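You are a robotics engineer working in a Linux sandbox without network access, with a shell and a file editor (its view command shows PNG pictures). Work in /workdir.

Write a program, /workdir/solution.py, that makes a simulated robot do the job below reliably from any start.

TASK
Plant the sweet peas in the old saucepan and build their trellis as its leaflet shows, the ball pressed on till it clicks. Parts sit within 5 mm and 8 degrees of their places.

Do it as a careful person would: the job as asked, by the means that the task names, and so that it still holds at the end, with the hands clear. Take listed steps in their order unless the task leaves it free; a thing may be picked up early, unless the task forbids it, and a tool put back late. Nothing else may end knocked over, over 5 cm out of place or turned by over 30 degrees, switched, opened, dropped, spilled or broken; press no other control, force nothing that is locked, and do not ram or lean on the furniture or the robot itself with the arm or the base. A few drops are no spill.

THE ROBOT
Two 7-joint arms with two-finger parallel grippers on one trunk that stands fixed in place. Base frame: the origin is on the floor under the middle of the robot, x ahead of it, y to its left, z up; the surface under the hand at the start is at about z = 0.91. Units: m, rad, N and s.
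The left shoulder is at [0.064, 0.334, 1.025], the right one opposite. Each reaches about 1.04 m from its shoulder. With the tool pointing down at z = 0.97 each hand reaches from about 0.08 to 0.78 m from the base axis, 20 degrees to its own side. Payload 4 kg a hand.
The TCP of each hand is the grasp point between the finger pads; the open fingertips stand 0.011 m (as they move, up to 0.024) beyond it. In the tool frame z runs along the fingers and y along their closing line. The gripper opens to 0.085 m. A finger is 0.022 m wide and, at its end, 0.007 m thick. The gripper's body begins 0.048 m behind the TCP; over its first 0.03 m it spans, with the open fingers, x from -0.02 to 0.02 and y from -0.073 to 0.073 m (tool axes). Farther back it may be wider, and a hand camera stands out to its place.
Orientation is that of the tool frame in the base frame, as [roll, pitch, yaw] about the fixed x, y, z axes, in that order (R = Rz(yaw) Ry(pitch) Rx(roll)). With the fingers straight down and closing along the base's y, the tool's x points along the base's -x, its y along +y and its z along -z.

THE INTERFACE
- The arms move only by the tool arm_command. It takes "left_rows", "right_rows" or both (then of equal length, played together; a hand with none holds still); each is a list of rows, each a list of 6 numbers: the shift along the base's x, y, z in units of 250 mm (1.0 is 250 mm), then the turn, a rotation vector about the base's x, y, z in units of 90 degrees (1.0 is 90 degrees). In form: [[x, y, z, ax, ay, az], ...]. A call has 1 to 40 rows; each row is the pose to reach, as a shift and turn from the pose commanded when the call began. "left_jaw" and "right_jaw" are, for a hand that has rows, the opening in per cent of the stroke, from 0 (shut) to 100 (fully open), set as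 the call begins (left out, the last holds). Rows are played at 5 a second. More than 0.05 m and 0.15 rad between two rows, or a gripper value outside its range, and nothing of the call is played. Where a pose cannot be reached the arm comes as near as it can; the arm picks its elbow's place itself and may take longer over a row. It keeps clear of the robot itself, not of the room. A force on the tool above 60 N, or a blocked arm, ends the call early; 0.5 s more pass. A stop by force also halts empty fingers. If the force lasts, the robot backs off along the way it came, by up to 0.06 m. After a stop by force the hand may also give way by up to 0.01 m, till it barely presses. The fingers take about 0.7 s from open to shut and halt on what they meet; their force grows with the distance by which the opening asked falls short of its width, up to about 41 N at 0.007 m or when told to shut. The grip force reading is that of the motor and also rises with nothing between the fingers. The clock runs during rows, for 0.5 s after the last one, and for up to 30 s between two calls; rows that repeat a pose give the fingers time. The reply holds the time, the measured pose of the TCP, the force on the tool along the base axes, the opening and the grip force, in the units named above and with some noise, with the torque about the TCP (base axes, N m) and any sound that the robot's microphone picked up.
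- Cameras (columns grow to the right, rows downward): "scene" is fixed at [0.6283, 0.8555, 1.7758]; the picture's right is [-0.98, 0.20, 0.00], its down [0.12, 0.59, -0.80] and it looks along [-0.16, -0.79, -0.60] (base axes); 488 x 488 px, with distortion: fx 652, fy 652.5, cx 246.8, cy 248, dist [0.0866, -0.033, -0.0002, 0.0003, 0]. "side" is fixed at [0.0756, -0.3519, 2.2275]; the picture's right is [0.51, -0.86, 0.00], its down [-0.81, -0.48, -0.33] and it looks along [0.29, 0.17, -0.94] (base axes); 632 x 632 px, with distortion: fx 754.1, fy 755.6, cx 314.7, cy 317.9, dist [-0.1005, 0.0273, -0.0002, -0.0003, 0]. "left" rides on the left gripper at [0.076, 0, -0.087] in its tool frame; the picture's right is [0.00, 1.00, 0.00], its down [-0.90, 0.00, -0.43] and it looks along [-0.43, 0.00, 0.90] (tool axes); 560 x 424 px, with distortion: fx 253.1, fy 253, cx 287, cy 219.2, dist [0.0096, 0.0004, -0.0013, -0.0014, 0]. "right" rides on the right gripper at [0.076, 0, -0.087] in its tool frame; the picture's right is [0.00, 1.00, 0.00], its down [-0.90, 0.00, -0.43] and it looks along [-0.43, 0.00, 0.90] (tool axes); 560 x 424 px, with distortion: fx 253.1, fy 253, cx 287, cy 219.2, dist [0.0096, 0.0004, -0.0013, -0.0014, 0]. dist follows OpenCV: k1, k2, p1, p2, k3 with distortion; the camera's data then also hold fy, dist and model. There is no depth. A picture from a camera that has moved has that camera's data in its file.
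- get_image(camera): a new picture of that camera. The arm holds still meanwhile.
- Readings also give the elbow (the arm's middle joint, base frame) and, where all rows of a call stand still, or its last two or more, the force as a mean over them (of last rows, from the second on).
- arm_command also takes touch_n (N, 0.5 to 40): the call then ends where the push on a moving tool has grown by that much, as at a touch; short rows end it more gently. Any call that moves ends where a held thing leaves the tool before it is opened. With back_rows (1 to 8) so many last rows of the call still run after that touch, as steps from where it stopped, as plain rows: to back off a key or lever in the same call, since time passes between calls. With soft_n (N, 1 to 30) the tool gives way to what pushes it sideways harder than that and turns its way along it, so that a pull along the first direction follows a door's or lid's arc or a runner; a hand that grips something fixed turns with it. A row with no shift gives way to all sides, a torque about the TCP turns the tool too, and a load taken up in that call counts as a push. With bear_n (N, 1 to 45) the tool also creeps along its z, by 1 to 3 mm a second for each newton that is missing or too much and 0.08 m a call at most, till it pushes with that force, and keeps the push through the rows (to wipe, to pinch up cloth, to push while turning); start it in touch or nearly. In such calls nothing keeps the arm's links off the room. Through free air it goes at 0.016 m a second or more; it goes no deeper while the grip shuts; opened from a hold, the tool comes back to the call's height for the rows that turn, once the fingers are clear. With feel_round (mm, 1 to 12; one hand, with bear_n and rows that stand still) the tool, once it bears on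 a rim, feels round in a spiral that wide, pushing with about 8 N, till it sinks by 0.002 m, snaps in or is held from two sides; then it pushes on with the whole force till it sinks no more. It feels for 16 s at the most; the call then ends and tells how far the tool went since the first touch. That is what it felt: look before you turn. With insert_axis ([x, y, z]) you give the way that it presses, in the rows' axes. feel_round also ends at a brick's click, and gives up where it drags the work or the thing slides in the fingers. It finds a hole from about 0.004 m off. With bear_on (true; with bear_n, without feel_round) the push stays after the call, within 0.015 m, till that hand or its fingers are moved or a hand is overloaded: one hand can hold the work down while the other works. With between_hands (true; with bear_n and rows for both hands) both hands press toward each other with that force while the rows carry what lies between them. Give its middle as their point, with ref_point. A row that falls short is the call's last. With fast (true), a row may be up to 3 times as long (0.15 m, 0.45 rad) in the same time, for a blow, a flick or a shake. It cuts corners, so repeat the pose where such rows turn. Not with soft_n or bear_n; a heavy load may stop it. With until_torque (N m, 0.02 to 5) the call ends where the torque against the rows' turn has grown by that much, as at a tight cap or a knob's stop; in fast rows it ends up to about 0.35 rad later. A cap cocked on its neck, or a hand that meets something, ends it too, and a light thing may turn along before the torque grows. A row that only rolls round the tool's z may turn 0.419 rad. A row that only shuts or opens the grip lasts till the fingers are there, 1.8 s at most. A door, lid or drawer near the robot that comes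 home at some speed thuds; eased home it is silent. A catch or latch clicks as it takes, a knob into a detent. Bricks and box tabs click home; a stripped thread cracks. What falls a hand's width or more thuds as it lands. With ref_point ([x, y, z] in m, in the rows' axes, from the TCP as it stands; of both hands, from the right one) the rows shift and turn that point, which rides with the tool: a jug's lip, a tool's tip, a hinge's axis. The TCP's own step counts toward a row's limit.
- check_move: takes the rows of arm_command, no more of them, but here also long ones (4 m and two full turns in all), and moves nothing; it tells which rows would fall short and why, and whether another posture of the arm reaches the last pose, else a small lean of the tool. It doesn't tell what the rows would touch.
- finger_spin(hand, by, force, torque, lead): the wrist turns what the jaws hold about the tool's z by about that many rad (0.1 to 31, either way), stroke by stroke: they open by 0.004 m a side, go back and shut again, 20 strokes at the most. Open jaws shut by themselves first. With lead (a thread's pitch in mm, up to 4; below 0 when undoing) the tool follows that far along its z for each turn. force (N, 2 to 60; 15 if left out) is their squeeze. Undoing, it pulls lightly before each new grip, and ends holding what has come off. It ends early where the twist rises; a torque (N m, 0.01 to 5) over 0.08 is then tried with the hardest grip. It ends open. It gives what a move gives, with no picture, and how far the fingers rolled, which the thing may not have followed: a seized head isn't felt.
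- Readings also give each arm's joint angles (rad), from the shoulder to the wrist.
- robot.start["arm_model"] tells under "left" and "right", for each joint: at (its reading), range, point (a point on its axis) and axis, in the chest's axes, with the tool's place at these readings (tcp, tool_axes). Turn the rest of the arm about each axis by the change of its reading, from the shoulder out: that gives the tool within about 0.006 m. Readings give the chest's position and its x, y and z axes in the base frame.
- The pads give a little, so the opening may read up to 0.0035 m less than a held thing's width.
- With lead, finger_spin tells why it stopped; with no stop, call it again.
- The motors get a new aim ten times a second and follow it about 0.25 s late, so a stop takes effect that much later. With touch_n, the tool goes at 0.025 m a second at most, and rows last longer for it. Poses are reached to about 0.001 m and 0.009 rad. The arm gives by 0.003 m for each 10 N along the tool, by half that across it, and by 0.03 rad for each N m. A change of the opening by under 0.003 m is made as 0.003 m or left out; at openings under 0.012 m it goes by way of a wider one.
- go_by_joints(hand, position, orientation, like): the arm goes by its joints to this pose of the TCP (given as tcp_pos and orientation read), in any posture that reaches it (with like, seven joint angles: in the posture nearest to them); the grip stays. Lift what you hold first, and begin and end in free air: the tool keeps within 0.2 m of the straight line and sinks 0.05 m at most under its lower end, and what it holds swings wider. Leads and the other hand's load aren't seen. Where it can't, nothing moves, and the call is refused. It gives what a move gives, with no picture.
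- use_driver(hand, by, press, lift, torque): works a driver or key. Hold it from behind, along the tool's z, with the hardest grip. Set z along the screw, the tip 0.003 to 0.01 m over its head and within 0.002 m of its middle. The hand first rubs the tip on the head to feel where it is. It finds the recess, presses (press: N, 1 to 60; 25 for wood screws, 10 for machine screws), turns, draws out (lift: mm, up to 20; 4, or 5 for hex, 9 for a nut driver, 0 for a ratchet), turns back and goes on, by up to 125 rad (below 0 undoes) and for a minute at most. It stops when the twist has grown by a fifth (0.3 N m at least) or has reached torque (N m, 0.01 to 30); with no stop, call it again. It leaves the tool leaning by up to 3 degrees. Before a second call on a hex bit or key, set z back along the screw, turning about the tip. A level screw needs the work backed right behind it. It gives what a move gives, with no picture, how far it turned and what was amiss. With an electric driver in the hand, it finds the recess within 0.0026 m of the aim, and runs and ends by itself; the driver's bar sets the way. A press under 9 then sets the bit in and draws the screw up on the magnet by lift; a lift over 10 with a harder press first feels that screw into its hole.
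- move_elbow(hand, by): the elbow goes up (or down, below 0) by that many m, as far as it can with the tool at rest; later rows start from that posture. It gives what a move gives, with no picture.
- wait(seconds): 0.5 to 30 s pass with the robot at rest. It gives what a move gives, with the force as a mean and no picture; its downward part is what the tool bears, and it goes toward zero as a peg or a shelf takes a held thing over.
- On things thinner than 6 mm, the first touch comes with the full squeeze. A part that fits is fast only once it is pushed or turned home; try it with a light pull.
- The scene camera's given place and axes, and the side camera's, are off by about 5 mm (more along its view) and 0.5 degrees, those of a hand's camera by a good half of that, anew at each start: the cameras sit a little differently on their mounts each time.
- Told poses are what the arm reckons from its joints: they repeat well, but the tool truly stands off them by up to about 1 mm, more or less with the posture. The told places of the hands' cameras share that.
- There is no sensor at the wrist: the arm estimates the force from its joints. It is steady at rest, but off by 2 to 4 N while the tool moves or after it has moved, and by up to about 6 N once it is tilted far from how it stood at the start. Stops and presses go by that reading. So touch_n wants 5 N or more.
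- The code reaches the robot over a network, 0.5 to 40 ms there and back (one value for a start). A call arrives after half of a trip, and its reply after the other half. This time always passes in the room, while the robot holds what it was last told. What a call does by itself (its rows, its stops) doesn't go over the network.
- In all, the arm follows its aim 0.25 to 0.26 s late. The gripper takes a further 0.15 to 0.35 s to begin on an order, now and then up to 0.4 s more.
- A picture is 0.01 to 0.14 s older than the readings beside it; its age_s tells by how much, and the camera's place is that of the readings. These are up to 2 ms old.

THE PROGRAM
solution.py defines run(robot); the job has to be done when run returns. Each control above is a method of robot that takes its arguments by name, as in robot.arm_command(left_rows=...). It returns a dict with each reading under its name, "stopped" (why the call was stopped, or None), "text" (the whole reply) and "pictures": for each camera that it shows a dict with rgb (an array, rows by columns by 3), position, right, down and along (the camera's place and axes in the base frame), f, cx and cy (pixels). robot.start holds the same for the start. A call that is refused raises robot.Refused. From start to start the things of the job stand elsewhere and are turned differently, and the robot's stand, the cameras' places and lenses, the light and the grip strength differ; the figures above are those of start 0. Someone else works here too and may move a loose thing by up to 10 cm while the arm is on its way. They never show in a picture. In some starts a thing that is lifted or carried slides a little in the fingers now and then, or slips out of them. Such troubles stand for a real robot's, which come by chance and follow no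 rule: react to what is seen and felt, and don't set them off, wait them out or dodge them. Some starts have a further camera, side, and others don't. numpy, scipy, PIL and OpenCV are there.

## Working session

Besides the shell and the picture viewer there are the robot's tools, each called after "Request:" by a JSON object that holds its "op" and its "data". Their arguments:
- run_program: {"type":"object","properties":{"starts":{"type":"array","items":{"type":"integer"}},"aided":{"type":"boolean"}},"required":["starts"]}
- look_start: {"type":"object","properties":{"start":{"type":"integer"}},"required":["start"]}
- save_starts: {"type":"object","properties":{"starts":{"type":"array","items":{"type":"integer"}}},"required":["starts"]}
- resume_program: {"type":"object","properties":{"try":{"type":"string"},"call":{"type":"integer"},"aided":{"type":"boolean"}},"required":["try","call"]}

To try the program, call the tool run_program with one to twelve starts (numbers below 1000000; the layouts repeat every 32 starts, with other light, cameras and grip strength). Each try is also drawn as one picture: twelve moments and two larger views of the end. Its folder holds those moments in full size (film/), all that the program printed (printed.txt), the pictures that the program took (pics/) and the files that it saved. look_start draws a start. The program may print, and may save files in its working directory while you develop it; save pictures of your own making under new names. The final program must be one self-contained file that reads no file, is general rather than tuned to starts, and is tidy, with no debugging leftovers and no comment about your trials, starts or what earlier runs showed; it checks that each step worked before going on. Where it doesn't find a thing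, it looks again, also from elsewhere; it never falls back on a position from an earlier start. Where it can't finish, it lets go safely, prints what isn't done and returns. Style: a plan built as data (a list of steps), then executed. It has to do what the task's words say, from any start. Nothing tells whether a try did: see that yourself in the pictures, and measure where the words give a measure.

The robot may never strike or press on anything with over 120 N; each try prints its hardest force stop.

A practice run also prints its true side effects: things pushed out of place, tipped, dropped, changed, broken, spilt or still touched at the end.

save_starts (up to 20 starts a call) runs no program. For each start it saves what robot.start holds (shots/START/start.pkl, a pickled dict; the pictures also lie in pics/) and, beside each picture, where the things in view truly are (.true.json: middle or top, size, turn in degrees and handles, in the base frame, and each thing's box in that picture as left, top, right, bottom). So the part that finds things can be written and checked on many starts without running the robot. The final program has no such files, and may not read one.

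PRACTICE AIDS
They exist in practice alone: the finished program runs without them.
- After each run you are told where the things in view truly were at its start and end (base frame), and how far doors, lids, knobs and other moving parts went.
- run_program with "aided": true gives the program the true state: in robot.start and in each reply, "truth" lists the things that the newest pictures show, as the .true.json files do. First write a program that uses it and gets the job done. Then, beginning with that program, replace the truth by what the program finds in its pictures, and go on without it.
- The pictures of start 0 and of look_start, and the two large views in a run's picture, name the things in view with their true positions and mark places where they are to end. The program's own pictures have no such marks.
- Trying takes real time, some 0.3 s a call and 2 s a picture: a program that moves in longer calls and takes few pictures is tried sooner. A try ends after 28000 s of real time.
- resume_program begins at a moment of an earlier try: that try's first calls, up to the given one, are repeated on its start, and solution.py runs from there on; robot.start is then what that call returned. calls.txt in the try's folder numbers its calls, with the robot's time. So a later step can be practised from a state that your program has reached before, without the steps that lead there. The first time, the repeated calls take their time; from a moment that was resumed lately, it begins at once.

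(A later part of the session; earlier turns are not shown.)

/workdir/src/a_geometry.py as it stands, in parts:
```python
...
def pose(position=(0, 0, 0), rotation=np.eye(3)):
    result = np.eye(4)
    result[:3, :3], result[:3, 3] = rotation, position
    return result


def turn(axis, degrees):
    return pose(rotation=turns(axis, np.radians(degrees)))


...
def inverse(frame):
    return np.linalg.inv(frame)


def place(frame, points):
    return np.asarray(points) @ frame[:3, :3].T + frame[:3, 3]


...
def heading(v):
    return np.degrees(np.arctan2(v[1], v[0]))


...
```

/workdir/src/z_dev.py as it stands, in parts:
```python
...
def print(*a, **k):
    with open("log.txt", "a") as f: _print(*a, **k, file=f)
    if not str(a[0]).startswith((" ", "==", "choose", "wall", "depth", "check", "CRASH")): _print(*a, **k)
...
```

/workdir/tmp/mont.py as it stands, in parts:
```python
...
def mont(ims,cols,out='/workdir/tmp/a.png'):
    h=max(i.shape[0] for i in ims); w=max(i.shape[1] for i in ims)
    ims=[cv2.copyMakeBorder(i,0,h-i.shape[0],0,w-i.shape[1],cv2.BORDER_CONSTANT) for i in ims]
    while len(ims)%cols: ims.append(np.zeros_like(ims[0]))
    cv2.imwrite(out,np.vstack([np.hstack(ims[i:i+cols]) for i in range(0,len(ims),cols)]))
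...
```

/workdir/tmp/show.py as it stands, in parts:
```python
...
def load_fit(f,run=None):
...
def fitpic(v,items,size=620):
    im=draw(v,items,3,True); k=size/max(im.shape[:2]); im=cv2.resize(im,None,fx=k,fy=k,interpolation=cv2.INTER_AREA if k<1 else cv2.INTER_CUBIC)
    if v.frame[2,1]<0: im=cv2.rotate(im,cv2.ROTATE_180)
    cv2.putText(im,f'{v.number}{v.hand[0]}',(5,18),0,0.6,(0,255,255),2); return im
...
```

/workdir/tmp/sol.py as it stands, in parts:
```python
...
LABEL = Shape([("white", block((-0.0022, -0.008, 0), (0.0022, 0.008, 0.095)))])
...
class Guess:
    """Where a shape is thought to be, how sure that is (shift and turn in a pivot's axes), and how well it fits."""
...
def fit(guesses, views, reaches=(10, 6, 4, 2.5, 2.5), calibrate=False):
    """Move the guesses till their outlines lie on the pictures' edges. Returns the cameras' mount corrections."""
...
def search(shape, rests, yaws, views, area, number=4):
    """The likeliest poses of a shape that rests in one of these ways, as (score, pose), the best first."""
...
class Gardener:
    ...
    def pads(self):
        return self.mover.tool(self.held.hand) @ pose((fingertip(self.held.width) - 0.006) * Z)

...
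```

```bash
cd /workdir; cat src/z_dev*; cat tmp/t17.py tmp/show.py tmp/sum.py tmp/build.sh; ls runs | tail -30
```

```text
# ================================================================ DEV ONLY
import pickle, base64, traceback, time
np.set_printoptions(precision=4, suppress=True, linewidth=170)
DEV = {"n": 0, "truth": {}, "G": None, "k": 0}
RESUME = None
_print = print
def print(*a, **k):
    with open("log.txt", "a") as f: _print(*a, **k, file=f)
    if not str(a[0]).startswith((" ", "==", "choose", "wall", "depth", "check", "CRASH")): _print(*a, **k)
def mm(v): return "[" + " ".join(f"{1000*a:.1f}" for a in v[:3]) + ("|" + " ".join(f"{np.degrees(a):.1f}" for a in v[3:]) if len(v) > 3 else "") + "]"
class Spy:
    def __init__(s, r): s.r = r; s.start = r.start; s.Refused = r.Refused; s.last = r.start
    def __getattr__(s, name):
        def f(**k):
            try: out = getattr(s.r, name)(**k)
            except s.r.Refused as e:
                print("  REFUSED", DEV["n"], name, e, {a: np.round(b, 3).tolist() for a, b in k.items() if a in ("position", "orientation", "like")}, DEV["G"].mover.posture(k.get("hand", "left"))); raise
            DEV["n"] += 1
            with open("moves.pkl", "ab") as fh: pickle.dump((DEV["n"], name, k, {a: b for a, b in out.items() if a not in ("pictures", "text", "arm_model")}), fh)
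            if name == "get_image":
                if out.get("truth"):
                    tr = out["truth"]; DEV["truth"] = tr["things"] if isinstance(tr, dict) else tr
                return out
            h = k.get("hand") or ("left" if "left_rows" in k else "right")
            extra = " ".join(f"{a.split('_')[-1 if a.endswith('jaw') else 0]}={b:.0f}" for a, b in k.items() if a.endswith("jaw") or a in ("touch_n", "bear_n", "feel_round", "soft_n"))
            note = ""
            if name == "go_by_joints":
                e = np.abs(np.array(out[h + "_joint angles"]) - k["like"]).max(); note = f"qerr {e:.2f}" if e > 0.06 else ""
            low = out["text"].lower()
            snd = [l for l in out["text"].splitlines() if any(w in l.lower() for w in ("sound", "click", "thud", "felt", "heard"))]
            if extra or out["stopped"] or note or snd or np.abs(out[h + "_wrist_force"]).max() > 8:
                print(f"  #{DEV['n']} t{out['t']:.0f} {h[0]} {name[:3]} {extra} p{np.array(out[h+'_tcp_pos'])} F{np.round(out[h+'_wrist_force'],1)} w{out[h+'_width']:.4f} g{out[h+'_grip_force']:.0f}", (out["stopped"] or "").split(";")[0].replace("the force on the tool changed by as much as was asked", "TOUCH"), note, *snd)
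            return out
        return f
def draw(view, items, sc=3):
    im = (255 * (np.clip(view.image, 0, 255) / 255) ** 0.6).astype(np.uint8)[:, :, ::-1].copy(); im[view.free < 0.5] //= 2
    im = cv2.resize(im, None, fx=sc, fy=sc, interpolation=cv2.INTER_CUBIC); allp = []
    for shape, frame in items:
        pts, nr, col = outline(shape, frame, view, view.frame)
        if not len(pts): continue
        uv = view.project(place(frame, pts))[0]; f, c = edges(view, uv, nr, col, 2.5 * shape.rough // 0.5 * 0.5); allp.append(uv)
        for p, ff, cc in zip(uv, f, c):
            cv2.circle(im, tuple(np.round(((p + 0.5) * sc - 0.5) * 16).astype(int)), 10, (0, 255, 0) if cc > 0.5 and abs(ff) < 1.2 * shape.rough else (0, 0, 255), -1, cv2.LINE_AA, 4)
    if allp:
        a = np.vstack(allp); lo = np.maximum((a.min(0) - 30) * sc, 0).astype(int); hi = ((a.max(0) + 30) * sc).astype(int); im = im[lo[1]:hi[1], lo[0]:hi[0]]
    if view.frame[2, 1] > 0: im = cv2.rotate(im, cv2.ROTATE_180)
    return im
SHAPES = {k: v for k, v in list(globals().items()) if isinstance(v, Shape)}
def shape_name(s): return next((k for k, v in SHAPES.items() if v is s), "?")
_fit = fit
def fit(guesses, views, *a, **k):
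    before = [(shape_name(g.shape), g.frame, g.doubt, g.pivot) for g in guesses]
    out = _fit(guesses, views, *a, **k)
    who = traceback.extract_stack()[-2].name
    if (who == "find_at" or not who.startswith("find") or (who == "find_turn" and 0)) and not (who == "confirm" and len(views) > 3):
        tag = f"{DEV['n']:03d}_{who}_{DEV['k']}"; DEV["k"] += 1
        if len(views) < 5: print(f"  fit {tag}:", "; ".join(f"{n} {mm(difference(f, g.frame))} " + ",".join(f"{m:.0f}/{c}" for m, c in zip(g.match, g.count)) for (n, f, _, _), g in zip(before, guesses)))
        pickle.dump({"before": before, "after": [g.frame for g in guesses], "views": [(v.number, v.hand, v.frame, np.packbits(v.free > 0.5)) for v in views],
                     "things": [(t.name, shape_name(t.shape), t.frame) for t in DEV["G"].room.things]}, open(f"fit_{tag}.pkl", "wb"))
    return out
_view = Mover.view
def view(s, hand):
    v = _view(s, hand); DEV["pic"] = DEV.get("pic", 0) + 1; v.number = DEV["pic"]; return v
Mover.view = view
KEY = {"saucepan": "saucepan", "rack": "rack", "cane": "beaded", "label": "label", "blue": "blue", "white": "white", "dome": "dome", "ball": "ball", "seedling": "seedling"}
def versus(t):
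    c = [x for x in DEV["truth"] if KEY[t.name.split()[0]] in x["name"]]
    if not c or t.frame is None: return f"{t.name}: -"
    pts = place(t.frame, t.shape.cloud); mid = (pts.min(0) + pts.max(0)) / 2
    x = min(c, key=lambda x: np.linalg.norm(np.array(x["centre"]) - mid))
    return f"{t.name}: err{mm(np.r_[mid[:2] - x['centre'][:2], pts[:, 2].min() - x['foot_top_z'][0]])} true z{x['foot_top_z']} tilt {x['tilt']} yaw {x['yaw']} (mine {heading(t.frame[:3, 0]) - 90:.1f})"
def state(G):
    return {"things": [(t.frame, t.placed, shape_name(t.looks)) for t in G.room.things], "slots": [next((k for k, x in enumerate(RACK_SLOTS) if x is t.slot), None) for t in G.room.things], "held": G.held and (G.room.things.index(G.held.part), G.held.hand, G.held.in_tool, G.held.width, next((k for k, x in enumerate(RACK_SLOTS) if x is G.held.slot), None)), "mounts": G.mover.mounts, "room": (G.room.floor, G.room.wall, G.room.back), "n": DEV["n"]}
def wrap(cls, name, after):
    old = getattr(cls, name)
    def new(s, *a, **k):
        out = old(s, *a, **k); after(s, a, out); return out
    setattr(cls, name, new)
def saved(G, label):
    pickle.dump(state(G), open(f"state_{DEV['n']}.pkl", "wb")); print(f"== {label} done at call {DEV['n']} t {G.mover.readings['t']:.0f} cpu {time.process_time():.0f}")
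def after_survey(s, a, out):
    print("wall", s.room.wall, "back", s.room.back, "mounts", {h: mm(difference(np.eye(4), m)) for h, m in s.mover.mounts.items()})
    if DEV["truth"]:
        for t in s.room.things: print("  ", versus(t))
    saved(DEV["G"], "survey")
wrap(Eyes, "survey", after_survey)
def after_choose(s, a, out):
    tz = out[3].tool[:3, :3]; print(f"choose {out[0].name} {out[2]} aside {out[1]} leeway {s.room.leeway} w {out[3].width} tilt {angle(tz[:, 2], -Z):.0f} az {heading(tz[:, 2]):.0f} above {int(tz[2, 0] > 0)} at {out[0].frame[:3, 3]}")
wrap(Gardener, "choose", after_choose)
def after_put(s, a, out):
    if DEV["truth"]: print("  ", out, versus(a[1]))
    saved(s, a[1].name)
def after_measure(s, a, out):
    h = s.held; t = Thing(h.part.name, h.part.shape, 0, [], frame=s.mover.tool(h.hand) @ h.in_tool)
    if DEV["truth"]: print(f"  grip #{DEV['n']} moved {1000 * np.linalg.norm(out[0], axis=1).max():.1f} mytilt {angle(t.frame[:3, 2], Z):.0f}", versus(t))
wrap(Gardener, "measure", after_measure)
wrap(Gardener, "check", after_put)
def dump(tag):
    G = DEV["G"]; st = state(G); st["readings"] = {k: v for k, v in G.mover.readings.items() if k not in ("pictures", "truth")}
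    st["start"] = {k: v for k, v in G.mover.robot.start.items() if k not in ("pictures", "truth")}; st["loads"] = G.mover.loads; st["path"] = DEV.get("path"); st["leeway"] = G.room.leeway; st["extra"] = {k: v for k, v in vars(G).items() if isinstance(v, (float, np.ndarray))}
    pickle.dump(st, open(f"dump_{tag}.pkl", "wb"))
def after_path(s, a, out):
    DEV["path"] = a
    if out is None: print("  no path", a[0], DEV["n"]); dump(f"path{DEV['n']}")
wrap(Mover, "path", after_path)
_init = Gardener.__init__
def init(s, robot):
    _init(s, robot); DEV["G"] = s
    if RESUME:
        st = pickle.loads(base64.b64decode(RESUME)); DEV["n"] = st["n"]; s.mover.mounts = st["mounts"]; s.room.floor, s.room.wall, s.room.back = st["room"]
        for t, (f, p, l) in zip(s.room.things, st["things"]): t.frame, t.placed, t.looks = f, p, SHAPES[l]
        for t, k in zip(s.room.things, st["slots"]): t.slot = None if k is None else RACK_SLOTS[k]
        if st["held"]: s.held = Held(s.room.things[st["held"][0]], *st["held"][1:4], None if st["held"][4] is None else RACK_SLOTS[st["held"][4]], False); s.mover.take_load(s.held.hand, load_spheres(s.held.part.shape, s.held.in_tool))
        s.steps = s.steps[sum(t.placed for t in s.room.things):]; s.eyes.survey = lambda: None
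        if "left_tcp_pos" not in robot.start or "arm_model" not in robot.start: print("resume keys", list(robot.start))
Gardener.__init__ = init
_run = run
def run(robot):
    try: _run(Spy(robot))
    except Exception as e: print("CRASH", repr(e), [f"{f.name}:{f.lineno}" for f in traceback.extract_tb(e.__traceback__)]); dump("crash")
# two-view in-finger search: false accepts and detection of simulated slides
from show import *
W={'SEEDLING':0.036,'LABEL':0.016,'CANE':0.008,'BLUE_HOOP':0.0244,'WHITE_HOOP':0.0186,'DOME':0.007,'BALL':0.03}
res={}
for run in sys.argv[1:]:
  last=None
  for f in sorted(glob.glob(f'/workdir/runs/{run}/fit_*_measure*.pkl')):
    n=int(f.split('fit_')[1][:3]); d=pickle.load(open(f,'rb'))
    if len(d['views'])<2 or (run[-2:] in ('t9','12','t0') and n>160) or (run[-1] in '58' and d['before'][0][0]=='BALL'): continue
    first=not last or n-last>14
    if not first and n-last>4: continue
    if first: last=n
    d=load_fit(f); name,_,_,pads=d['before'][0]; true=d['after'][0]; shape=d['shapes'][0]; out=[]
    for sl,deg in ((0,0),(0.008,0),(0.016,0),(0.004,12))[:5 if first else 1]:
        prior=shifted(pads@turn(Y,deg)@inverse(pads)@true,sl*Z)
        g=Eyes.find_in_fingers(shape,pads,prior,d['views'],True); e=np.linalg.norm(place(g.frame,shape.sparse)-place(true,shape.sparse),axis=1).max()
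        res.setdefault((name,sl,deg),[]).append((round(1000*e),round(g.share,2)))
for k,v in sorted(res.items()): print(k,len(v),[x for x in v if x[0]>3]) if any(x[0]>3 for x in v) else 0
"""show.py RUN TAGGLOB... : overlays of saved fits"""
import glob,pickle,sys
from dev import *
import sol
from types import SimpleNamespace as NS
def pic_file(run,n,h):
    l=[f for f in sorted(glob.glob(f'{run}/pics/*.png')) if '/000_' not in f]
    if '005_' in run: n=[1,2,6,8,10,12,14,17,20,22,25,28,32].index(n)+1
    assert h in l[n-1],(n,h,l[n-1])
    return [l[n-1]]
def load_fit(f,run=None):
    d=pickle.load(open(f,'rb')); run=run or f.rsplit('/',1)[0]; V=[]
    if not glob.glob(run+'/pics'): run=run.rsplit('/',1)[0]
    for n,h,frame,free in d['views']:
        v=View(cam.load(pic_file(run,n,h)[0]),h,np.eye(4),np.array([[0,0,-5,0.01,0]])); v.frame=frame; v.free=np.unpackbits(free).reshape(v.free.shape).astype(np.float32); v.number=n; V.append(v)
    d['views']=V; d['shapes']=[getattr(sol,b[0]) for b in d['before']]
    d['known']=[NS(name=n,shape=getattr(sol,s),frame=fr) for n,s,fr in d['things'] if fr is not None and not any(np.allclose(fr,b[1]) for b in d['before'])]
    for v in V: v.heed(d['known'])
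    return d
def fitpic(v,items,size=620):
    im=draw(v,items,3,True); k=size/max(im.shape[:2]); im=cv2.resize(im,None,fx=k,fy=k,interpolation=cv2.INTER_AREA if k<1 else cv2.INTER_CUBIC)
    if v.frame[2,1]<0: im=cv2.rotate(im,cv2.ROTATE_180)
    cv2.putText(im,f'{v.number}{v.hand[0]}',(5,18),0,0.6,(0,255,255),2); return im
if __name__=='__main__':
    run=glob.glob(f'/workdir/runs/{sys.argv[1]}*')[0]; ims=[]
    for t in sys.argv[2:]:
        for f in sorted(glob.glob(f'{run}/**/fit_{t}*.pkl',recursive=True)):
            d=load_fit(f); ims+=[fitpic(v,list(zip(d['shapes'],d['after'])),460) for v in d['views']]
    mont.mont(ims,4 if len(ims)>3 else len(ims))
"""sum.py RUNPREFIX : events of each run"""
import glob,sys,re
for r in sorted(glob.glob(f'/workdir/runs/{sys.argv[1]}_*'),key=lambda r:int(r.split('start')[1])):
    L=open(r+'/log.txt').read().splitlines(); n=0; ev=[]; t=0
    for l in L:
        m=re.search(r'#(\d+) t(\d+)',l)
        if m: n,t=m.groups()
        if not l.startswith((' ','==','choose','wall')) : ev.append(f'#{n} '+re.sub(r"^Step '[^']*': ",'',l)[:90])
        if l.startswith('choose') and ('aside True' in l or 'leeway 0.0' in l): ev.append(f'#{n} ['+' '.join(l.split()[1:9])+']')
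    out=[]
    for e in ev:
        if out and out[-1].split(' ',1)[1].rstrip('+')==e.split(' ',1)[1]: out[-1]+='+'
        else: out.append(e)
    print(r.split('_')[-1],f't{t}',' | '.join(out)[:700])
#!/bin/bash
# build.sh            -> tmp/sol.py only
# build.sh dev [state.pkl] -> solution.py with the dev logger ; build.sh final -> clean solution.py
cd /workdir; cat src/[a-y]_*.py > tmp/sol.py
if [ "$1" = dev ]; then cat tmp/sol.py src/z_dev.py > solution.py
  if [ -n "$2" ]; then echo "RESUME = '$(base64 -w0 $2)'" >> solution.py; fi
  if [ -f tmp/extra.py ]; then cat tmp/extra.py >> solution.py; fi
fi
if [ "$1" = final ]; then cp tmp/sol.py solution.py; fi
017_start0
018_start0
019_start2
020_start1
020_start11
020_start3
020_start4
021_start3
022_start0
022_start10
022_start12
022_start3
022_start4
022_start5
022_start6
022_start7
022_start8
022_start9
023_start0
023_start1
023_start11
023_start12
023_start13
023_start14
023_start15
023_start2
023_start3
023_start5
023_start8
023_start9
```

```bash
cd /workdir; grep -n "" runs/023_start12/log.txt | sed -n '/choose white/,+32p' | cut -c1-220 | head -60; cd tmp; python show.py 023_start12 321 333 342; ls -la a.png
```

```text
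231:choose white hoop right aside False leeway 0 w 0.007 tilt 20 az -60 above 1 at [ 0.3642 -0.3785  0.9099]
232:  #316 t414 r arm jaw=25 p[ 0.3386 -0.1494  1.2836] F[ 0.6 -0.3 -2.1] w0.0212 g0  
233:  #320 t424 r go_  p[ 0.4012 -0.3207  0.9824] F[ 0.7 -0.3  0.4] w0.0212 g0  qerr 0.14
234:  fit 321_confirm_74: WHITE_HOOP [-0.4 1.3 -0.0|-0.1 -0.0 0.5] 488/520
235:  #323 t427 r arm touch=8 p[ 0.4091 -0.3308  0.9393] F[ 0.1 -1.1  1.2] w0.0212 g0  
236:  #324 t429 r arm jaw=0 p[ 0.4092 -0.3307  0.9406] F[ 0.6 -1.4  1.3] w0.0068 g28  
237:  #327 t436 r go_  p[ 0.4644 -0.2504  1.118 ] F[ 1.3 -0.7 -0.7] w0.0068 g27  qerr 0.10
238:  #328 t438 r go_  p[ 0.4531 -0.1687  1.2589] F[-1.1 -2.7 -1.9] w0.0068 g27  qerr 0.19
239:  #330 t443 l arm jaw=100 p[0.5163 0.0792 1.1282] F[0.  0.  1.6] w0.0848 g0  
240:  fit 333_measure_75: WHITE_HOOP [-0.8 -0.0 2.7|1.0 1.4 0.5] 7/358,285/493; CANE [-0.2 0.1 0.0|0.0 0.3 0.0] 82/129,6/13; CANE [-0.0 -0.4 0.0|0.1 -0.1 -0.0] 88/135,0/15; CANE [-0.6 0.1 -0.1|0.0 -0.0 -0.0] 103/126,67/8
241:  grip #333 moved 15.9 mytilt 5 white hoop: err[4.6 -3.6 1.8] true z[1.236, 1.27] tilt 5 yaw 19.0 (mine 31.4)
242:Step 'slide on the white hoop': the white hoop has slid in the fingers.
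243:  #335 t449 r go_  p[ 0.3965 -0.0553  1.2839] F[ 2.5 -4.2 -0.4] w0.0068 g28  qerr 0.06
244:  #336 t450 l arm jaw=100 p[0.507  0.0576 1.229 ] F[0.3 1.2 1.4] w0.0848 g0  
245:  fit 339_measure_76: WHITE_HOOP [-0.2 0.2 0.1|0.1 0.1 0.6] 16/373,193/504; CANE [0.1 -0.2 0.0|0.1 -0.1 0.0] 88/126,0/0; CANE [-0.2 -0.0 0.1|-0.1 0.1 -0.0] 90/133,8/17; CANE [0.1 0.0 -0.1|-0.0 -0.0 -0.0] 105/126,67/8
246:  grip #339 moved 3.7 mytilt 1 white hoop: err[3.9 -3.0 0.9] true z[1.251, 1.27] tilt 1 yaw 18.0 (mine 30.8)
247:  fit 342_measure_77: WHITE_HOOP [0.2 0.0 0.1|0.0 -0.0 0.2] 19/350,242/496; CANE [-0.2 0.3 -0.0|-0.2 0.1 0.0] 85/131,0/0; CANE [-0.3 -0.0 -0.0|-0.1 0.0 -0.0] 95/133,4/22; CANE [-0.3 -0.3 -0.1|0.0 0.0 0.0] 105/127,98/
248:  grip #342 moved 1.2 mytilt 0 white hoop: err[3.2 -3.8 0.1] true z[1.226, 1.242] tilt 0 yaw 17.0 (mine 30.7)
249:  fit 345_measure_78: WHITE_HOOP [-0.1 -0.0 0.1|0.0 0.0 0.0] 24/355,239/491; CANE [-0.1 0.1 -0.0|-0.1 0.1 0.0] 82/131,0/0; CANE [-0.1 -0.1 -0.0|0.1 -0.1 0.0] 87/133,3/23; CANE [-0.0 0.5 -0.0|0.1 -0.0 0.0] 101/127,97/
250:  grip #345 moved 0.9 mytilt 0 white hoop: err[3.6 -3.5 0.3] true z[1.225, 1.241] tilt 0 yaw 17.0 (mine 29.9)
251:  #347 t461 r arm touch=6 p[ 0.398  -0.0526  1.2409] F[ 0.6 -1.7  3.8] w0.0068 g28  
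252:  #348 t463 r arm touch=6 p[ 0.398  -0.0523  1.2384] F[ 1.7 -0.4  0.8] w0.0072 g28 stopped in row 4 (right hand): TOUCH 
253:  #349 t464 r arm touch=6 p[ 0.3981 -0.0528  1.2385] F[2.5 0.2 1.3] w0.0072 g27 stopped in row 3 (right hand): TOUCH 
254:  fit 351_measure_79: WHITE_HOOP [0.0 0.4 0.2|2.1 -1.3 1.0] 16/340,117/512; CANE [0.1 0.2 -0.0|-0.2 0.2 0.0] 82/131,0/0; CANE [0.3 0.1 0.0|-0.1 0.2 0.0] 74/132,2/26; CANE [0.2 0.1 -0.1|-0.1 -0.1 0.0] 102/130,111/132
255:  grip #351 moved 0.0 mytilt 0 white hoop: err[3.3 -4.6 3.7] true z[1.204, 1.237] tilt 6 yaw 18.0 (mine 30.6)
256:  fit 355_measure_80: WHITE_HOOP [0.4 0.2 1.7|1.3 -0.9 0.2] 17/364,123/521; CANE [-0.1 -0.1 0.0|0.1 -0.0 0.0] 87/132,0/0; CANE [-0.0 0.1 0.0|-0.1 0.1 -0.0] 95/131,3/23; CANE [0.1 -0.1 -0.1|0.0 -0.0 0.0] 108/130,95/10
257:  grip #355 moved 0.0 mytilt 0 white hoop: err[3.6 -4.8 3.0] true z[1.223, 1.255] tilt 6 yaw 18.0 (mine 30.1)
258:  #357 t471 r arm touch=6 p[ 0.399  -0.0516  1.2403] F[ 2.2 -2.6 -0.5] w0.0072 g28  
259:  #358 t472 r arm touch=6 p[ 0.399  -0.0513  1.2388] F[ 1.3 -2.  -0.4] w0.0072 g27 stopped in row 3 (right hand): TOUCH 
260:  #359 t473 r arm touch=6 p[ 0.399  -0.0506  1.2387] F[ 2.6 -1.3  0.6] w0.0072 g28 stopped in row 3 (right hand): TOUCH 
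261:  fit 361_measure_81: WHITE_HOOP [-0.0 0.7 0.3|1.9 -3.0 0.7] 34/337,115/517; CANE [0.2 0.1 -0.0|-0.1 -0.0 0.0] 81/131,0/0; CANE [0.1 -0.1 0.0|0.0 -0.0 0.0] 79/132,4/26; CANE [0.1 -0.5 -0.0|-0.1 -0.0 0.0] 102/127,112/
262:  grip #361 moved 0.0 mytilt 0 white hoop: err[2.8 -4.9 3.0] true z[1.205, 1.236] tilt 6 yaw 18.0 (mine 30.1)
263:  fit 365_measure_82: WHITE_HOOP [0.3 0.2 1.5|0.8 -0.8 -0.0] 17/359,119/525; CANE [-0.2 -0.2 0.0|0.1 0.0 0.0] 82/132,0/0; CANE [-0.0 -0.1 0.0|0.0 0.0 0.0] 91/132,3/25; CANE [-0.1 0.5 -0.2|0.1 0.1 0.0] 108/129,92/108
389:choose white hoop right aside False leeway 0 w 0.0186 tilt 40 az -90 above 1 at [ 0.3328 -0.3607  0.9099]
390:  #539 t658 r arm jaw=38 p[ 0.262  -0.2778  1.1954] F[ 0.5 -0.2 -0.2] w0.0328 g0  
391:  fit 541_confirm_116: WHITE_HOOP [-0.3 0.6 0.0|0.0 -0.0 -0.9] 436/508
392:  #543 t664 r arm touch=8 p[ 0.3932 -0.3855  0.9389] F[-0.7 -0.5  0.8] w0.0328 g0  
393:  #544 t665 r arm jaw=0 p[ 0.3932 -0.3855  0.9389] F[-0.5 -0.6  1. ] w0.0180 g28  
394:  #549 t677 l arm jaw=100 p[0.5072 0.0584 1.229 ] F[1.1 1.4 2.8] w0.0848 g0  
395:  fit 552_measure_117: WHITE_HOOP [-0.1 0.3 0.2|0.1 0.0 0.1] 5/329,360/562; CANE [-0.3 -0.3 0.0|0.3 -0.0 0.0] 85/127,0/0; CANE [-0.2 -0.1 -0.1|0.2 -0.1 -0.0] 89/129,9/16; CANE [-0.1 -0.1 -0.1|-0.1 -0.0 0.0] 106/128,5
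396:  grip #552 moved 2.0 mytilt 1 white hoop: err[4.1 -2.4 0.8] true z[1.249, 1.267] tilt 1 yaw 30.0 (mine 29.9)
397:  fit 555_measure_118: WHITE_HOOP [0.2 0.1 0.2|0.0 -0.0 -0.1] 12/319,354/566; CANE [-0.3 0.1 -0.0|-0.1 0.1 0.0] 86/130,0/0; CANE [-0.2 0.1 -0.1|0.0 -0.0 -0.0] 88/130,5/16; CANE [-0.3 -0.4 -0.1|-0.1 0.0 -0.0] 102/127,
398:  grip #555 moved 1.3 mytilt 0 white hoop: err[3.9 -2.5 0.7] true z[1.225, 1.242] tilt 0 yaw 30.0 (mine 29.2)
399:  #557 t687 r arm touch=6 p[ 0.4084 -0.0415  1.2378] F[ 1.7 -0.9 -1.5] w0.0180 g27  
400:  #558 t690 r arm touch=6 p[ 0.4077 -0.0418  1.1773] F[ 1.2 -2.2  2.2] w0.0180 g28  
401:  fit 560_measure_119: WHITE_HOOP [-0.1 0.1 0.5|0.0 -0.1 0.0] 174/285,407/566; CANE [0.0 0.3 -0.0|-0.2 0.2 0.0] 72/130,0/0; CANE [0.6 -0.8 -0.1|-0.1 -0.8 0.0] 31/79,11/25; CANE [0.2 -0.0 -0.4|-0.1 -0.2 -0.0] 86/121,1
402:  grip #560 moved 1.4 mytilt 0 white hoop: err[3.6 -2.8 0.8] true z[1.148, 1.164] tilt 0 yaw 31.0 (mine 30.0)
403:  #562 t693 r arm jaw=29 p[ 0.4074 -0.0415  1.1773] F[ 1.1 -2.2  0.1] w0.0248 g0  
404:  #563 t695 r arm touch=8 p[ 0.3821 -0.056   1.2113] F[ 1.5 -2.4 -1.4] w0.0248 g0  
405:  fit 565_find_at_120: WHITE_HOOP [1.2 -0.6 -1.2|-0.1 0.1 -1.0] 195/311,343/450
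406:  fit 565_find_at_121: WHITE_HOOP [1.4 -0.5 -0.8|-0.2 0.1 -0.1] 196/312,342/449
407:   True white hoop: err[3.6 -2.9 0.3] true z[1.148, 1.164] tilt 0 yaw 30.0 (mine 29.9)
408:== white hoop done at call 565 t 695 cpu 133
409:choose dome right aside False leeway 0 w 0.007 tilt 45 az 180 above 1 at [0.3237 0.127  0.91  ]
410:  #566 t697 r arm jaw=25 p[ 0.3821 -0.0561  1.2114] F[ 1.4 -2.5 -1.3] w0.0208 g0  
411:  fit 569_confirm_122: DOME [0.6 -0.1 -0.0|0.1 -0.0 0.0] 344/380
412:  #571 t704 r arm touch=8 p[0.3053 0.0844 0.9708] F[ 0.8 -1.2 -1.6] w0.0208 g0  
413:  #572 t706 r arm jaw=0 p[0.3044 0.0847 0.9712] F[ 1.5 -1.3 -1.5] w0.0068 g28  
414:  fit 574_glance_123: DOME [-0.2 -0.9 -0.7|-0.2 -0.2 -0.1] 301/330
415:  fit 576_glance_124: DOME [-0.4 -1.0 -0.5|-0.1 -0.2 -0.1] 282/326
-rw-r--r-- 1 agent agent 1098463 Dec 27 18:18 a.png
```

View /workdir/tmp/a.png

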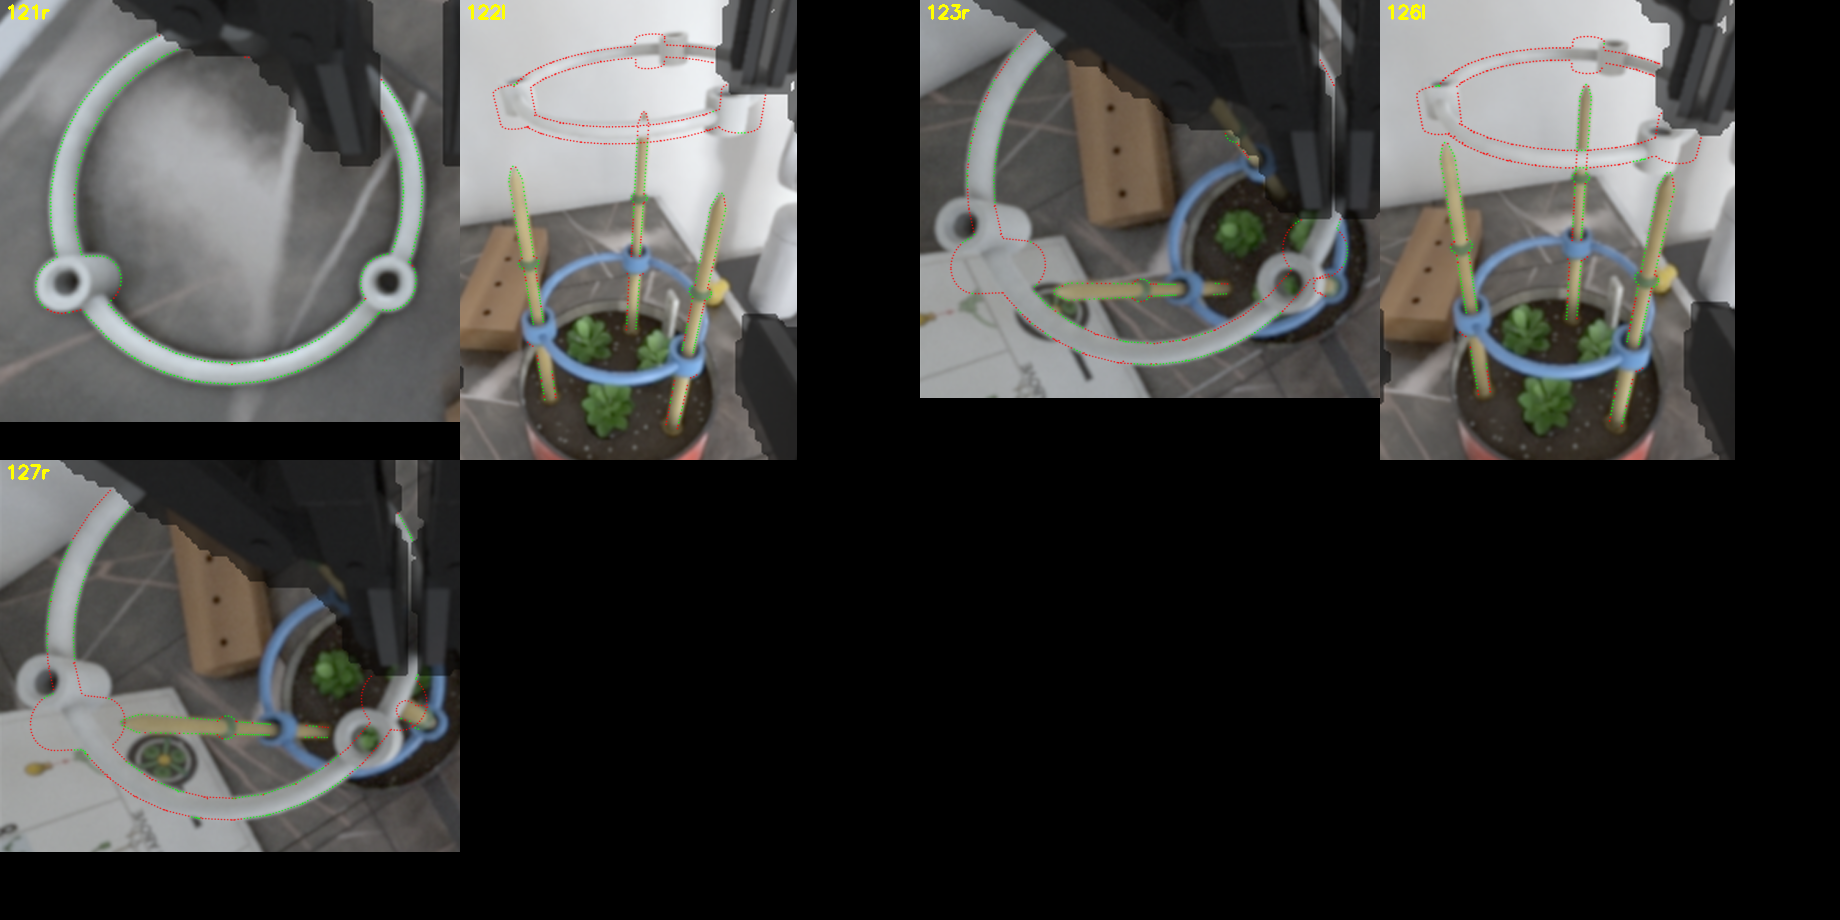

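```bash
cd /workdir; for r in runs/02[0-3]_*; do echo -n "${r#runs/} "; grep -m1 "choose label" $r/log.txt | awk '{printf "%s tilt%s az%s: ", $3, $11, $13}'; grep -E "grip #.*label" $r/log.txt | head -4 | sed -E 's/.*moved ([0-9.]+) mytilt ([0-9]+).*tilt ([0-9]+) yaw ([-0-9.]+) \(mine ([-0-9.]+)\)/m\1 t\2\/\3 y\5\/\4;/' | tr '\n' ' '; echo; done | cut -c1-200
```

```text
020_start1 right tilt50 az-20: 
020_start11 right tilt38 az0: 
020_start3 right tilt62 az-25: 
020_start4 right tilt44 az0: 
021_start3 
022_start0 right tilt50 az-25: m0.0 t0/1 y-77.8/-77.0; m0.0 t7/7 y-72.3/-72.0; m0.0 t30/30 y-69.6/-76.0; m2.5 t1/1 y-84.2/-84.0; 
022_start10 right tilt44 az0: m0.0 t0/0 y-102.0/-102.0; m0.0 t8/8 y-103.4/-103.0; m1.1 t0/0 y-90.4/-90.0; m5.4 t0/0 y-90.7/-90.0; 
022_start12 right tilt44 az0: m0.0 t0/0 y-110.1/-110.0; m0.0 t3/3 y-115.1/-115.0; m0.8 t0/0 y-90.4/-90.0; m1.5 t1/0 y-90.5/-90.0; 
022_start3 right tilt62 az-25: m0.0 t0/1 y-69.1/-69.0; m0.0 t12/12 y-81.7/-81.0; m0.0 t24/24 y-100.0/-98.0; m1.9 t2/1 y-88.8/-90.0; 
022_start4 right tilt44 az0: m0.0 t0/1 y-112.9/-113.0; m0.0 t11/11 y-96.9/-98.0; m1.3 t0/0 y-89.4/-90.0; m0.9 t0/0 y-89.3/-91.0; 
022_start5 right tilt44 az0: m0.0 t0/0 y-97.0/-97.0; m0.0 t13/13 y-93.4/-94.0; m0.0 t30/30 y-79.5/-86.0; m0.9 t0/0 y-90.5/-90.0; 
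022_start6 right tilt44 az-10: m0.0 t0/1 y-93.8/-94.0; m0.0 t0/1 y-93.8/-94.0; m0.0 t0/0 y-88.4/-88.0; m1.8 t2/0 y-87.1/-88.0; 
022_start7 right tilt44 az0: m0.0 t0/1 y-102.1/-102.0; m0.0 t2/2 y-100.7/-101.0; m1.9 t1/0 y-90.7/-90.0; m2.0 t0/1 y-90.4/-90.0; 
022_start8 right tilt50 az-5: m0.0 t0/0 y-86.5/-86.0; m0.0 t18/18 y-80.6/-83.0; m0.0 t25/25 y-76.0/-81.0; m1.2 t0/0 y-89.9/-90.0; 
022_start9 right tilt50 az-10: m0.0 t0/1 y-82.0/-82.0; m0.0 t11/10 y-74.5/-75.0; m0.0 t21/21 y-77.6/-81.0; m0.7 t0/0 y-93.1/-92.0; 
023_start0 right tilt50 az-25: m1.7 t1/1 y-83.7/-84.0; m1.5 t1/1 y-84.7/-86.0; m23.1 t1/0 y-85.2/-86.0; m4.3 t1/1 y-84.4/-85.0; 
023_start1 right tilt50 az-20: m2.3 t0/0 y-90.7/-90.0; m2.1 t0/0 y-90.3/-91.0; m24.0 t3/1 y-92.4/-91.0; m22.5 t3/3 y-87.9/-89.0; 
023_start11 right tilt38 az0: m0.6 t1/0 y-90.0/-90.0; m3.7 t1/1 y-90.8/-90.0; m1.8 t0/0 y-91.5/-89.0; m0.6 t0/1 y-90.9/-88.0; 
023_start12 right tilt44 az0: m1.0 t0/0 y-90.3/-90.0; m6.3 t0/0 y-90.4/-90.0; m1.0 t0/0 y-90.6/-90.0; m0.7 t1/1 y-90.9/-91.0; 
023_start13 right tilt44 az-5: m1.4 t0/0 y-88.9/-90.0; m0.6 t0/0 y-88.8/-90.0; m10.2 t1/0 y-87.8/-91.0; m1.4 t0/0 y-88.1/-94.0; 
023_start14 right tilt44 az-10: m2.1 t0/0 y-92.1/-91.0; m1.3 t0/0 y-90.3/-90.0; m11.5 t1/0 y-91.6/-90.0; m10.7 t1/1 y-91.7/-89.0; 
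023_start15 right tilt44 az0: m2.2 t1/0 y-92.7/-91.0; m2.5 t1/1 y-91.8/-89.0; m1.7 t0/0 y-92.4/-89.0; m7.6 t1/0 y-93.3/-88.0; 
023_start2 right tilt44 az-5: m1.2 t0/0 y-92.9/-93.0; m0.8 t1/0 y-92.6/-92.0; m23.5 t1/1 y-92.6/-91.0; m22.8 t1/1 y-92.0/-91.0; 
023_start3 right tilt56 az-20: m1.6 t1/0 y-89.5/-89.0; m2.2 t0/0 y-89.9/-90.0; m1.3 t0/1 y-89.6/-90.0; m0.9 t1/1 y-90.1/-90.0; 
023_start5 right tilt44 az0: m1.5 t0/0 y-89.8/-90.0; m1.9 t0/0 y-88.7/-90.0; m25.3 t1/0 y-88.7/-92.0; m15.7 t0/1 y-88.3/-94.0; 
023_start8 right tilt50 az-5: m1.5 t1/0 y-90.1/-90.0; m1.2 t0/0 y-89.8/-90.0; m8.0 t0/1 y-90.1/-91.0; m0.9 t1/0 y-90.1/-92.0; 
023_start9 right tilt50 az-10: m4.1 t1/1 y-93.9/-103.0; m4.2 t1/1 y-98.3/-102.0; m9.0 t2/1 y-95.3/-97.0; m1.7 t1/1 y-95.7/-95.0; grep: runs/021_start3/log.txt: No such file or directory
grep: runs/021_start3/log.txt: No such file or directory
```

```bash
cd /workdir/tmp; bash build.sh; cat > t18.py <<'E'
# label yaw observability at hover/line-up
from show import *
import re
rows=[]
for run in sorted(glob.glob('/workdir/runs/02[23]_*')):
    L=open(run+'/log.txt').read().splitlines(); k=0
    for i,l in enumerate(L):
        if l.startswith('choose label'): k=0; az=l.split()[12]
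        m=re.match(r'  fit (\d+_measure_\d+): LABEL.*MARKS',l)
        if not m: continue
        k+=1
        if k>2: continue
        y,mine=map(float,re.search(r'yaw (\S+) \(mine (\S+)\)',L[i+1]).groups())
        d=load_fit(f'{run}/fit_{m.group(1)}.pkl'); pads=d['before'][0][3]; true=d['after'][0]@turn(Z,y-mine); out=[]
        for off in (-12,0,12):
            f=true@turn(Z,off); g=Guess(LABEL,f,(0.004,0.002,0.004,0.04,0.08,0.12),pose(pads[:3,3],f[:3,:3])); fit([g],d['views'])
            out.append(heading((inverse(true)@g.frame)[:3,0]))
        cams=[round(heading(place(inverse(true),v.frame[:3,3]))) for v in d['views']]
        print(run[-11:],az,k,np.round(out,0),cams,[f'{a:.0f}/{b}' for a,b in zip(g.match,g.count)])
    if len(sys.argv)>1 and run.endswith(sys.argv[1]): break
E
python t18.py | awk 'NR%1==0' | head -50
```

```text
/022_start0 -25 1 [-0.  1.  6.] [55, 154] ['33/104', '114/151']
/022_start0 -25 2 [-0.  2.  5.] [56, 155] ['25/49', '126/148']
022_start10 0 1 [-4.  2.  3.] [89, 179] ['67/129', '84/143']
022_start10 0 2 [-4. -3.  4.] [90, 179] ['79/100', '109/138']
022_start12 0 1 [-2. -0.  2.] [90, -179] ['71/129', '101/140']
022_start12 0 2 [-1. -1.  3.] [91, -179] ['86/93', '126/140']
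/022_start3 -25 1 [-2.  2.  3.] [90, 155] ['56/98', '89/164']
/022_start3 -25 2 [-1. -0.  5.] [92, 155] ['63/65', '117/164']
/022_start4 0 1 [-5.  1.  2.] [88, 178] ['75/127', '98/136']
/022_start4 0 2 [-4.  1.  3.] [89, 179] ['86/98', '121/138']
/022_start5 0 1 [-2. -1.  0.] [89, 179] ['76/131', '82/139']
/022_start5 0 2 [-3.  1.  1.] [89, 179] ['90/96', '121/138']
/022_start6 -10 1 [-4.  1.  2.] [88, 170] ['62/132', '85/141']
/022_start6 -10 2 [-2. -2.  4.] [91, 170] ['95/100', '127/142']
/022_start7 0 1 [-2. -1.  1.] [90, 178] ['69/129', '92/141']
/022_start7 0 2 [-2. -2.  2.] [90, 179] ['80/93', '126/140']
/022_start8 -5 1 [-1.  0.  2.] [90, 175] ['80/128', '101/146']
/022_start8 -5 2 [-3.  2.  3.] [90, 175] ['83/98', '123/146']
/022_start9 -10 1 [-2. -1.  6.] [92, 169] ['94/134', '82/145']
/022_start9 -10 2 [-3. -2.  6.] [92, 169] ['91/95', '112/144']
/023_start0 -25 1 [0. 2. 4.] [55, 154] ['34/105', '115/150']
/023_start0 -25 2 [-0.  2.  4.] [55, 154] ['26/45', '131/151']
/023_start1 -20 1 [-2.  2.  2.] [90, 159] ['80/130', '107/153']
/023_start1 -20 2 [-2. -2.  5.] [91, 160] ['79/94', '129/153']
023_start11 0 1 [-2.  0.  2.] [90, -180] ['48/129', '89/133']
023_start11 0 2 [-1. -1.  3.] [91, -180] ['77/97', '119/132']
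023_start12 0 1 [-3. -0.  2.] [90, -179] ['72/129', '98/142']
023_start12 0 2 [-3. -0.  3.] [90, -179] ['83/96', '116/137']
023_start13 -5 1 [-2.  1.  2.] [90, 175] ['77/133', '99/147']
023_start13 -5 2 [-4. -1.  2.] [89, 174] ['85/96', '127/143']
023_start14 -10 1 [-2. -2.  5.] [92, 170] ['84/132', '90/143']
023_start14 -10 2 [-3. -2.  3.] [90, 171] ['95/101', '125/142']
023_start15 0 1 [-3. -2.  3.] [90, 179] ['63/126', '93/141']
023_start15 0 2 [-4. -3.  3.] [89, 179] ['95/104', '124/140']
/023_start2 -5 1 [-1. -0.  8.] [94, 174] ['66/130', '87/139']
/023_start2 -5 2 [-1. -0.  6.] [93, 174] ['84/97', '122/138']
/023_start3 -20 1 [-3.  0.  1.] [89, 159] ['64/127', '96/154']
/023_start3 -20 2 [-1.  2.  2.] [90, 160] ['86/96', '113/154']
/023_start5 0 1 [-3.  0.  1.] [89, 179] ['77/130', '80/133']
/023_start5 0 2 [-4.  2.  2.] [89, 179] ['88/96', '119/140']
/023_start8 -5 1 [-2. -0.  1.] [89, 175] ['78/128', '99/146']
/023_start8 -5 2 [-2.  1.  2.] [90, 175] ['82/98', '123/146']
/023_start9 -10 1 [-1. -1. -0.] [103, 179] ['71/136', '80/152']
/023_start9 -10 2 [-1. -1. -0.] [102, 179] ['92/100', '114/150']
```

```bash
cd /workdir; cat > tmp/griperr.py <<'E'
import glob,re,sys
import numpy as np
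for r in sorted(glob.glob(f'/workdir/runs/{sys.argv[1]}_*')):
    touched=False; cnt=0
    for l in open(r+'/log.txt'):
        if l.startswith('choose'): touched=False; cnt=0
        if 'touch=6' in l: touched=True
        m=re.match(r'  grip #(\d+) moved (\S+) mytilt (\d+) (.*?): err\[(\S+) (\S+) (\S+)\] true z\S+ \S+ tilt (\d+)',l)
        if m and not touched:
            if float(m[2])>3.5 or abs(float(m[7]))>2.5: print(r[-11:],m[1],m[4],'moved',m[2],'errz',m[7],'tilt',m[3],m[8])
E
python tmp/griperr.py 023
```

```text
/023_start0 54 seedling 3 moved 2.9 errz 3.1 tilt 0 0
/023_start0 57 seedling 3 moved 2.3 errz 3.2 tilt 1 1
/023_start0 86 seedling 2 moved 5.1 errz 4.0 tilt 2 1
/023_start0 89 seedling 2 moved 2.5 errz 3.5 tilt 0 3
/023_start0 92 seedling 2 moved 1.4 errz 3.8 tilt 1 3
/023_start0 118 seedling 1 moved 4.6 errz 0.2 tilt 2 0
/023_start1 57 seedling 2 moved 1.1 errz -2.8 tilt 0 0
023_start11 59 seedling 1 moved 3.8 errz 2.9 tilt 1 0
023_start11 62 seedling 1 moved 1.7 errz 4.2 tilt 1 1
023_start11 121 seedling 2 moved 4.1 errz 2.7 tilt 1 0
023_start11 152 label moved 3.7 errz 3.9 tilt 1 1
023_start11 220 cane 3 moved 3.8 errz -2.3 tilt 0 0
023_start12 57 seedling 3 moved 4.8 errz -1.9 tilt 1 1
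023_start12 150 label moved 6.3 errz 6.5 tilt 0 0
023_start12 333 white hoop moved 15.9 errz 1.8 tilt 5 5
023_start12 339 white hoop moved 3.7 errz 0.9 tilt 1 1
023_start13 55 seedling 2 moved 5.3 errz -2.3 tilt 0 1
023_start13 58 seedling 2 moved 1.6 errz -2.9 tilt 0 1
023_start13 61 seedling 2 moved 0.9 errz -2.6 tilt 1 1
023_start13 119 seedling 1 moved 5.0 errz -2.5 tilt 0 0
023_start13 122 seedling 1 moved 0.3 errz -2.8 tilt 0 0
023_start14 82 seedling 3 moved 4.8 errz -3.1 tilt 1 0
023_start14 114 seedling 2 moved 3.2 errz 3.1 tilt 0 0
023_start15 84 seedling 1 moved 4.3 errz -2.4 tilt 1 0
023_start15 87 seedling 1 moved 0.6 errz -2.6 tilt 0 1
023_start15 117 seedling 2 moved 4.2 errz -2.0 tilt 2 0
023_start15 147 label moved 2.5 errz 2.6 tilt 1 1
/023_start2 85 seedling 1 moved 3.9 errz 0.1 tilt 0 0
/023_start2 120 seedling 2 moved 5.4 errz -4.8 tilt 1 0
/023_start2 123 seedling 2 moved 0.6 errz -5.1 tilt 1 1
/023_start3 98 seedling 1 moved 5.3 errz -2.3 tilt 1 0
/023_start3 276 cane 2 moved 4.0 errz 1.9 tilt 2 1
/023_start3 375 dome moved 4.6 errz 1.6 tilt 2 2
/023_start5 50 seedling 2 moved 3.9 errz 2.3 tilt 1 0
/023_start5 53 seedling 2 moved 1.4 errz 3.3 tilt 1 1
/023_start5 56 seedling 2 moved 2.1 errz 3.3 tilt 0 1
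/023_start5 59 seedling 2 moved 1.0 errz 2.8 tilt 0 0
/023_start8 340 dome moved 9.6 errz 2.1 tilt 3 3
/023_start9 122 seedling 3 moved 4.7 errz 0.4 tilt 2 0
/023_start9 160 label moved 4.1 errz -1.2 tilt 1 1
/023_start9 163 label moved 4.2 errz 1.6 tilt 1 1
/023_start9 352 dome moved 8.1 errz 3.6 tilt 5 5
/023_start9 388 ball moved 4.4 errz 0.9 tilt 8 8
```

```bash
cd /workdir/tmp; python - <<'E'
from show import *
ims=[]
for run,n in (('023_start12',147),('023_start12',150),('023_start11',152),('023_start9',163)):
    f=glob.glob(f'/workdir/runs/{run}/fit_{n}_measure*')[0]; d=load_fit(f)
    ims+=[fitpic(v,[(d['shapes'][0],d['after'][0])],440) for v in d['views']]
mont.mont(ims,8)
E
```

```text
(no output)
```

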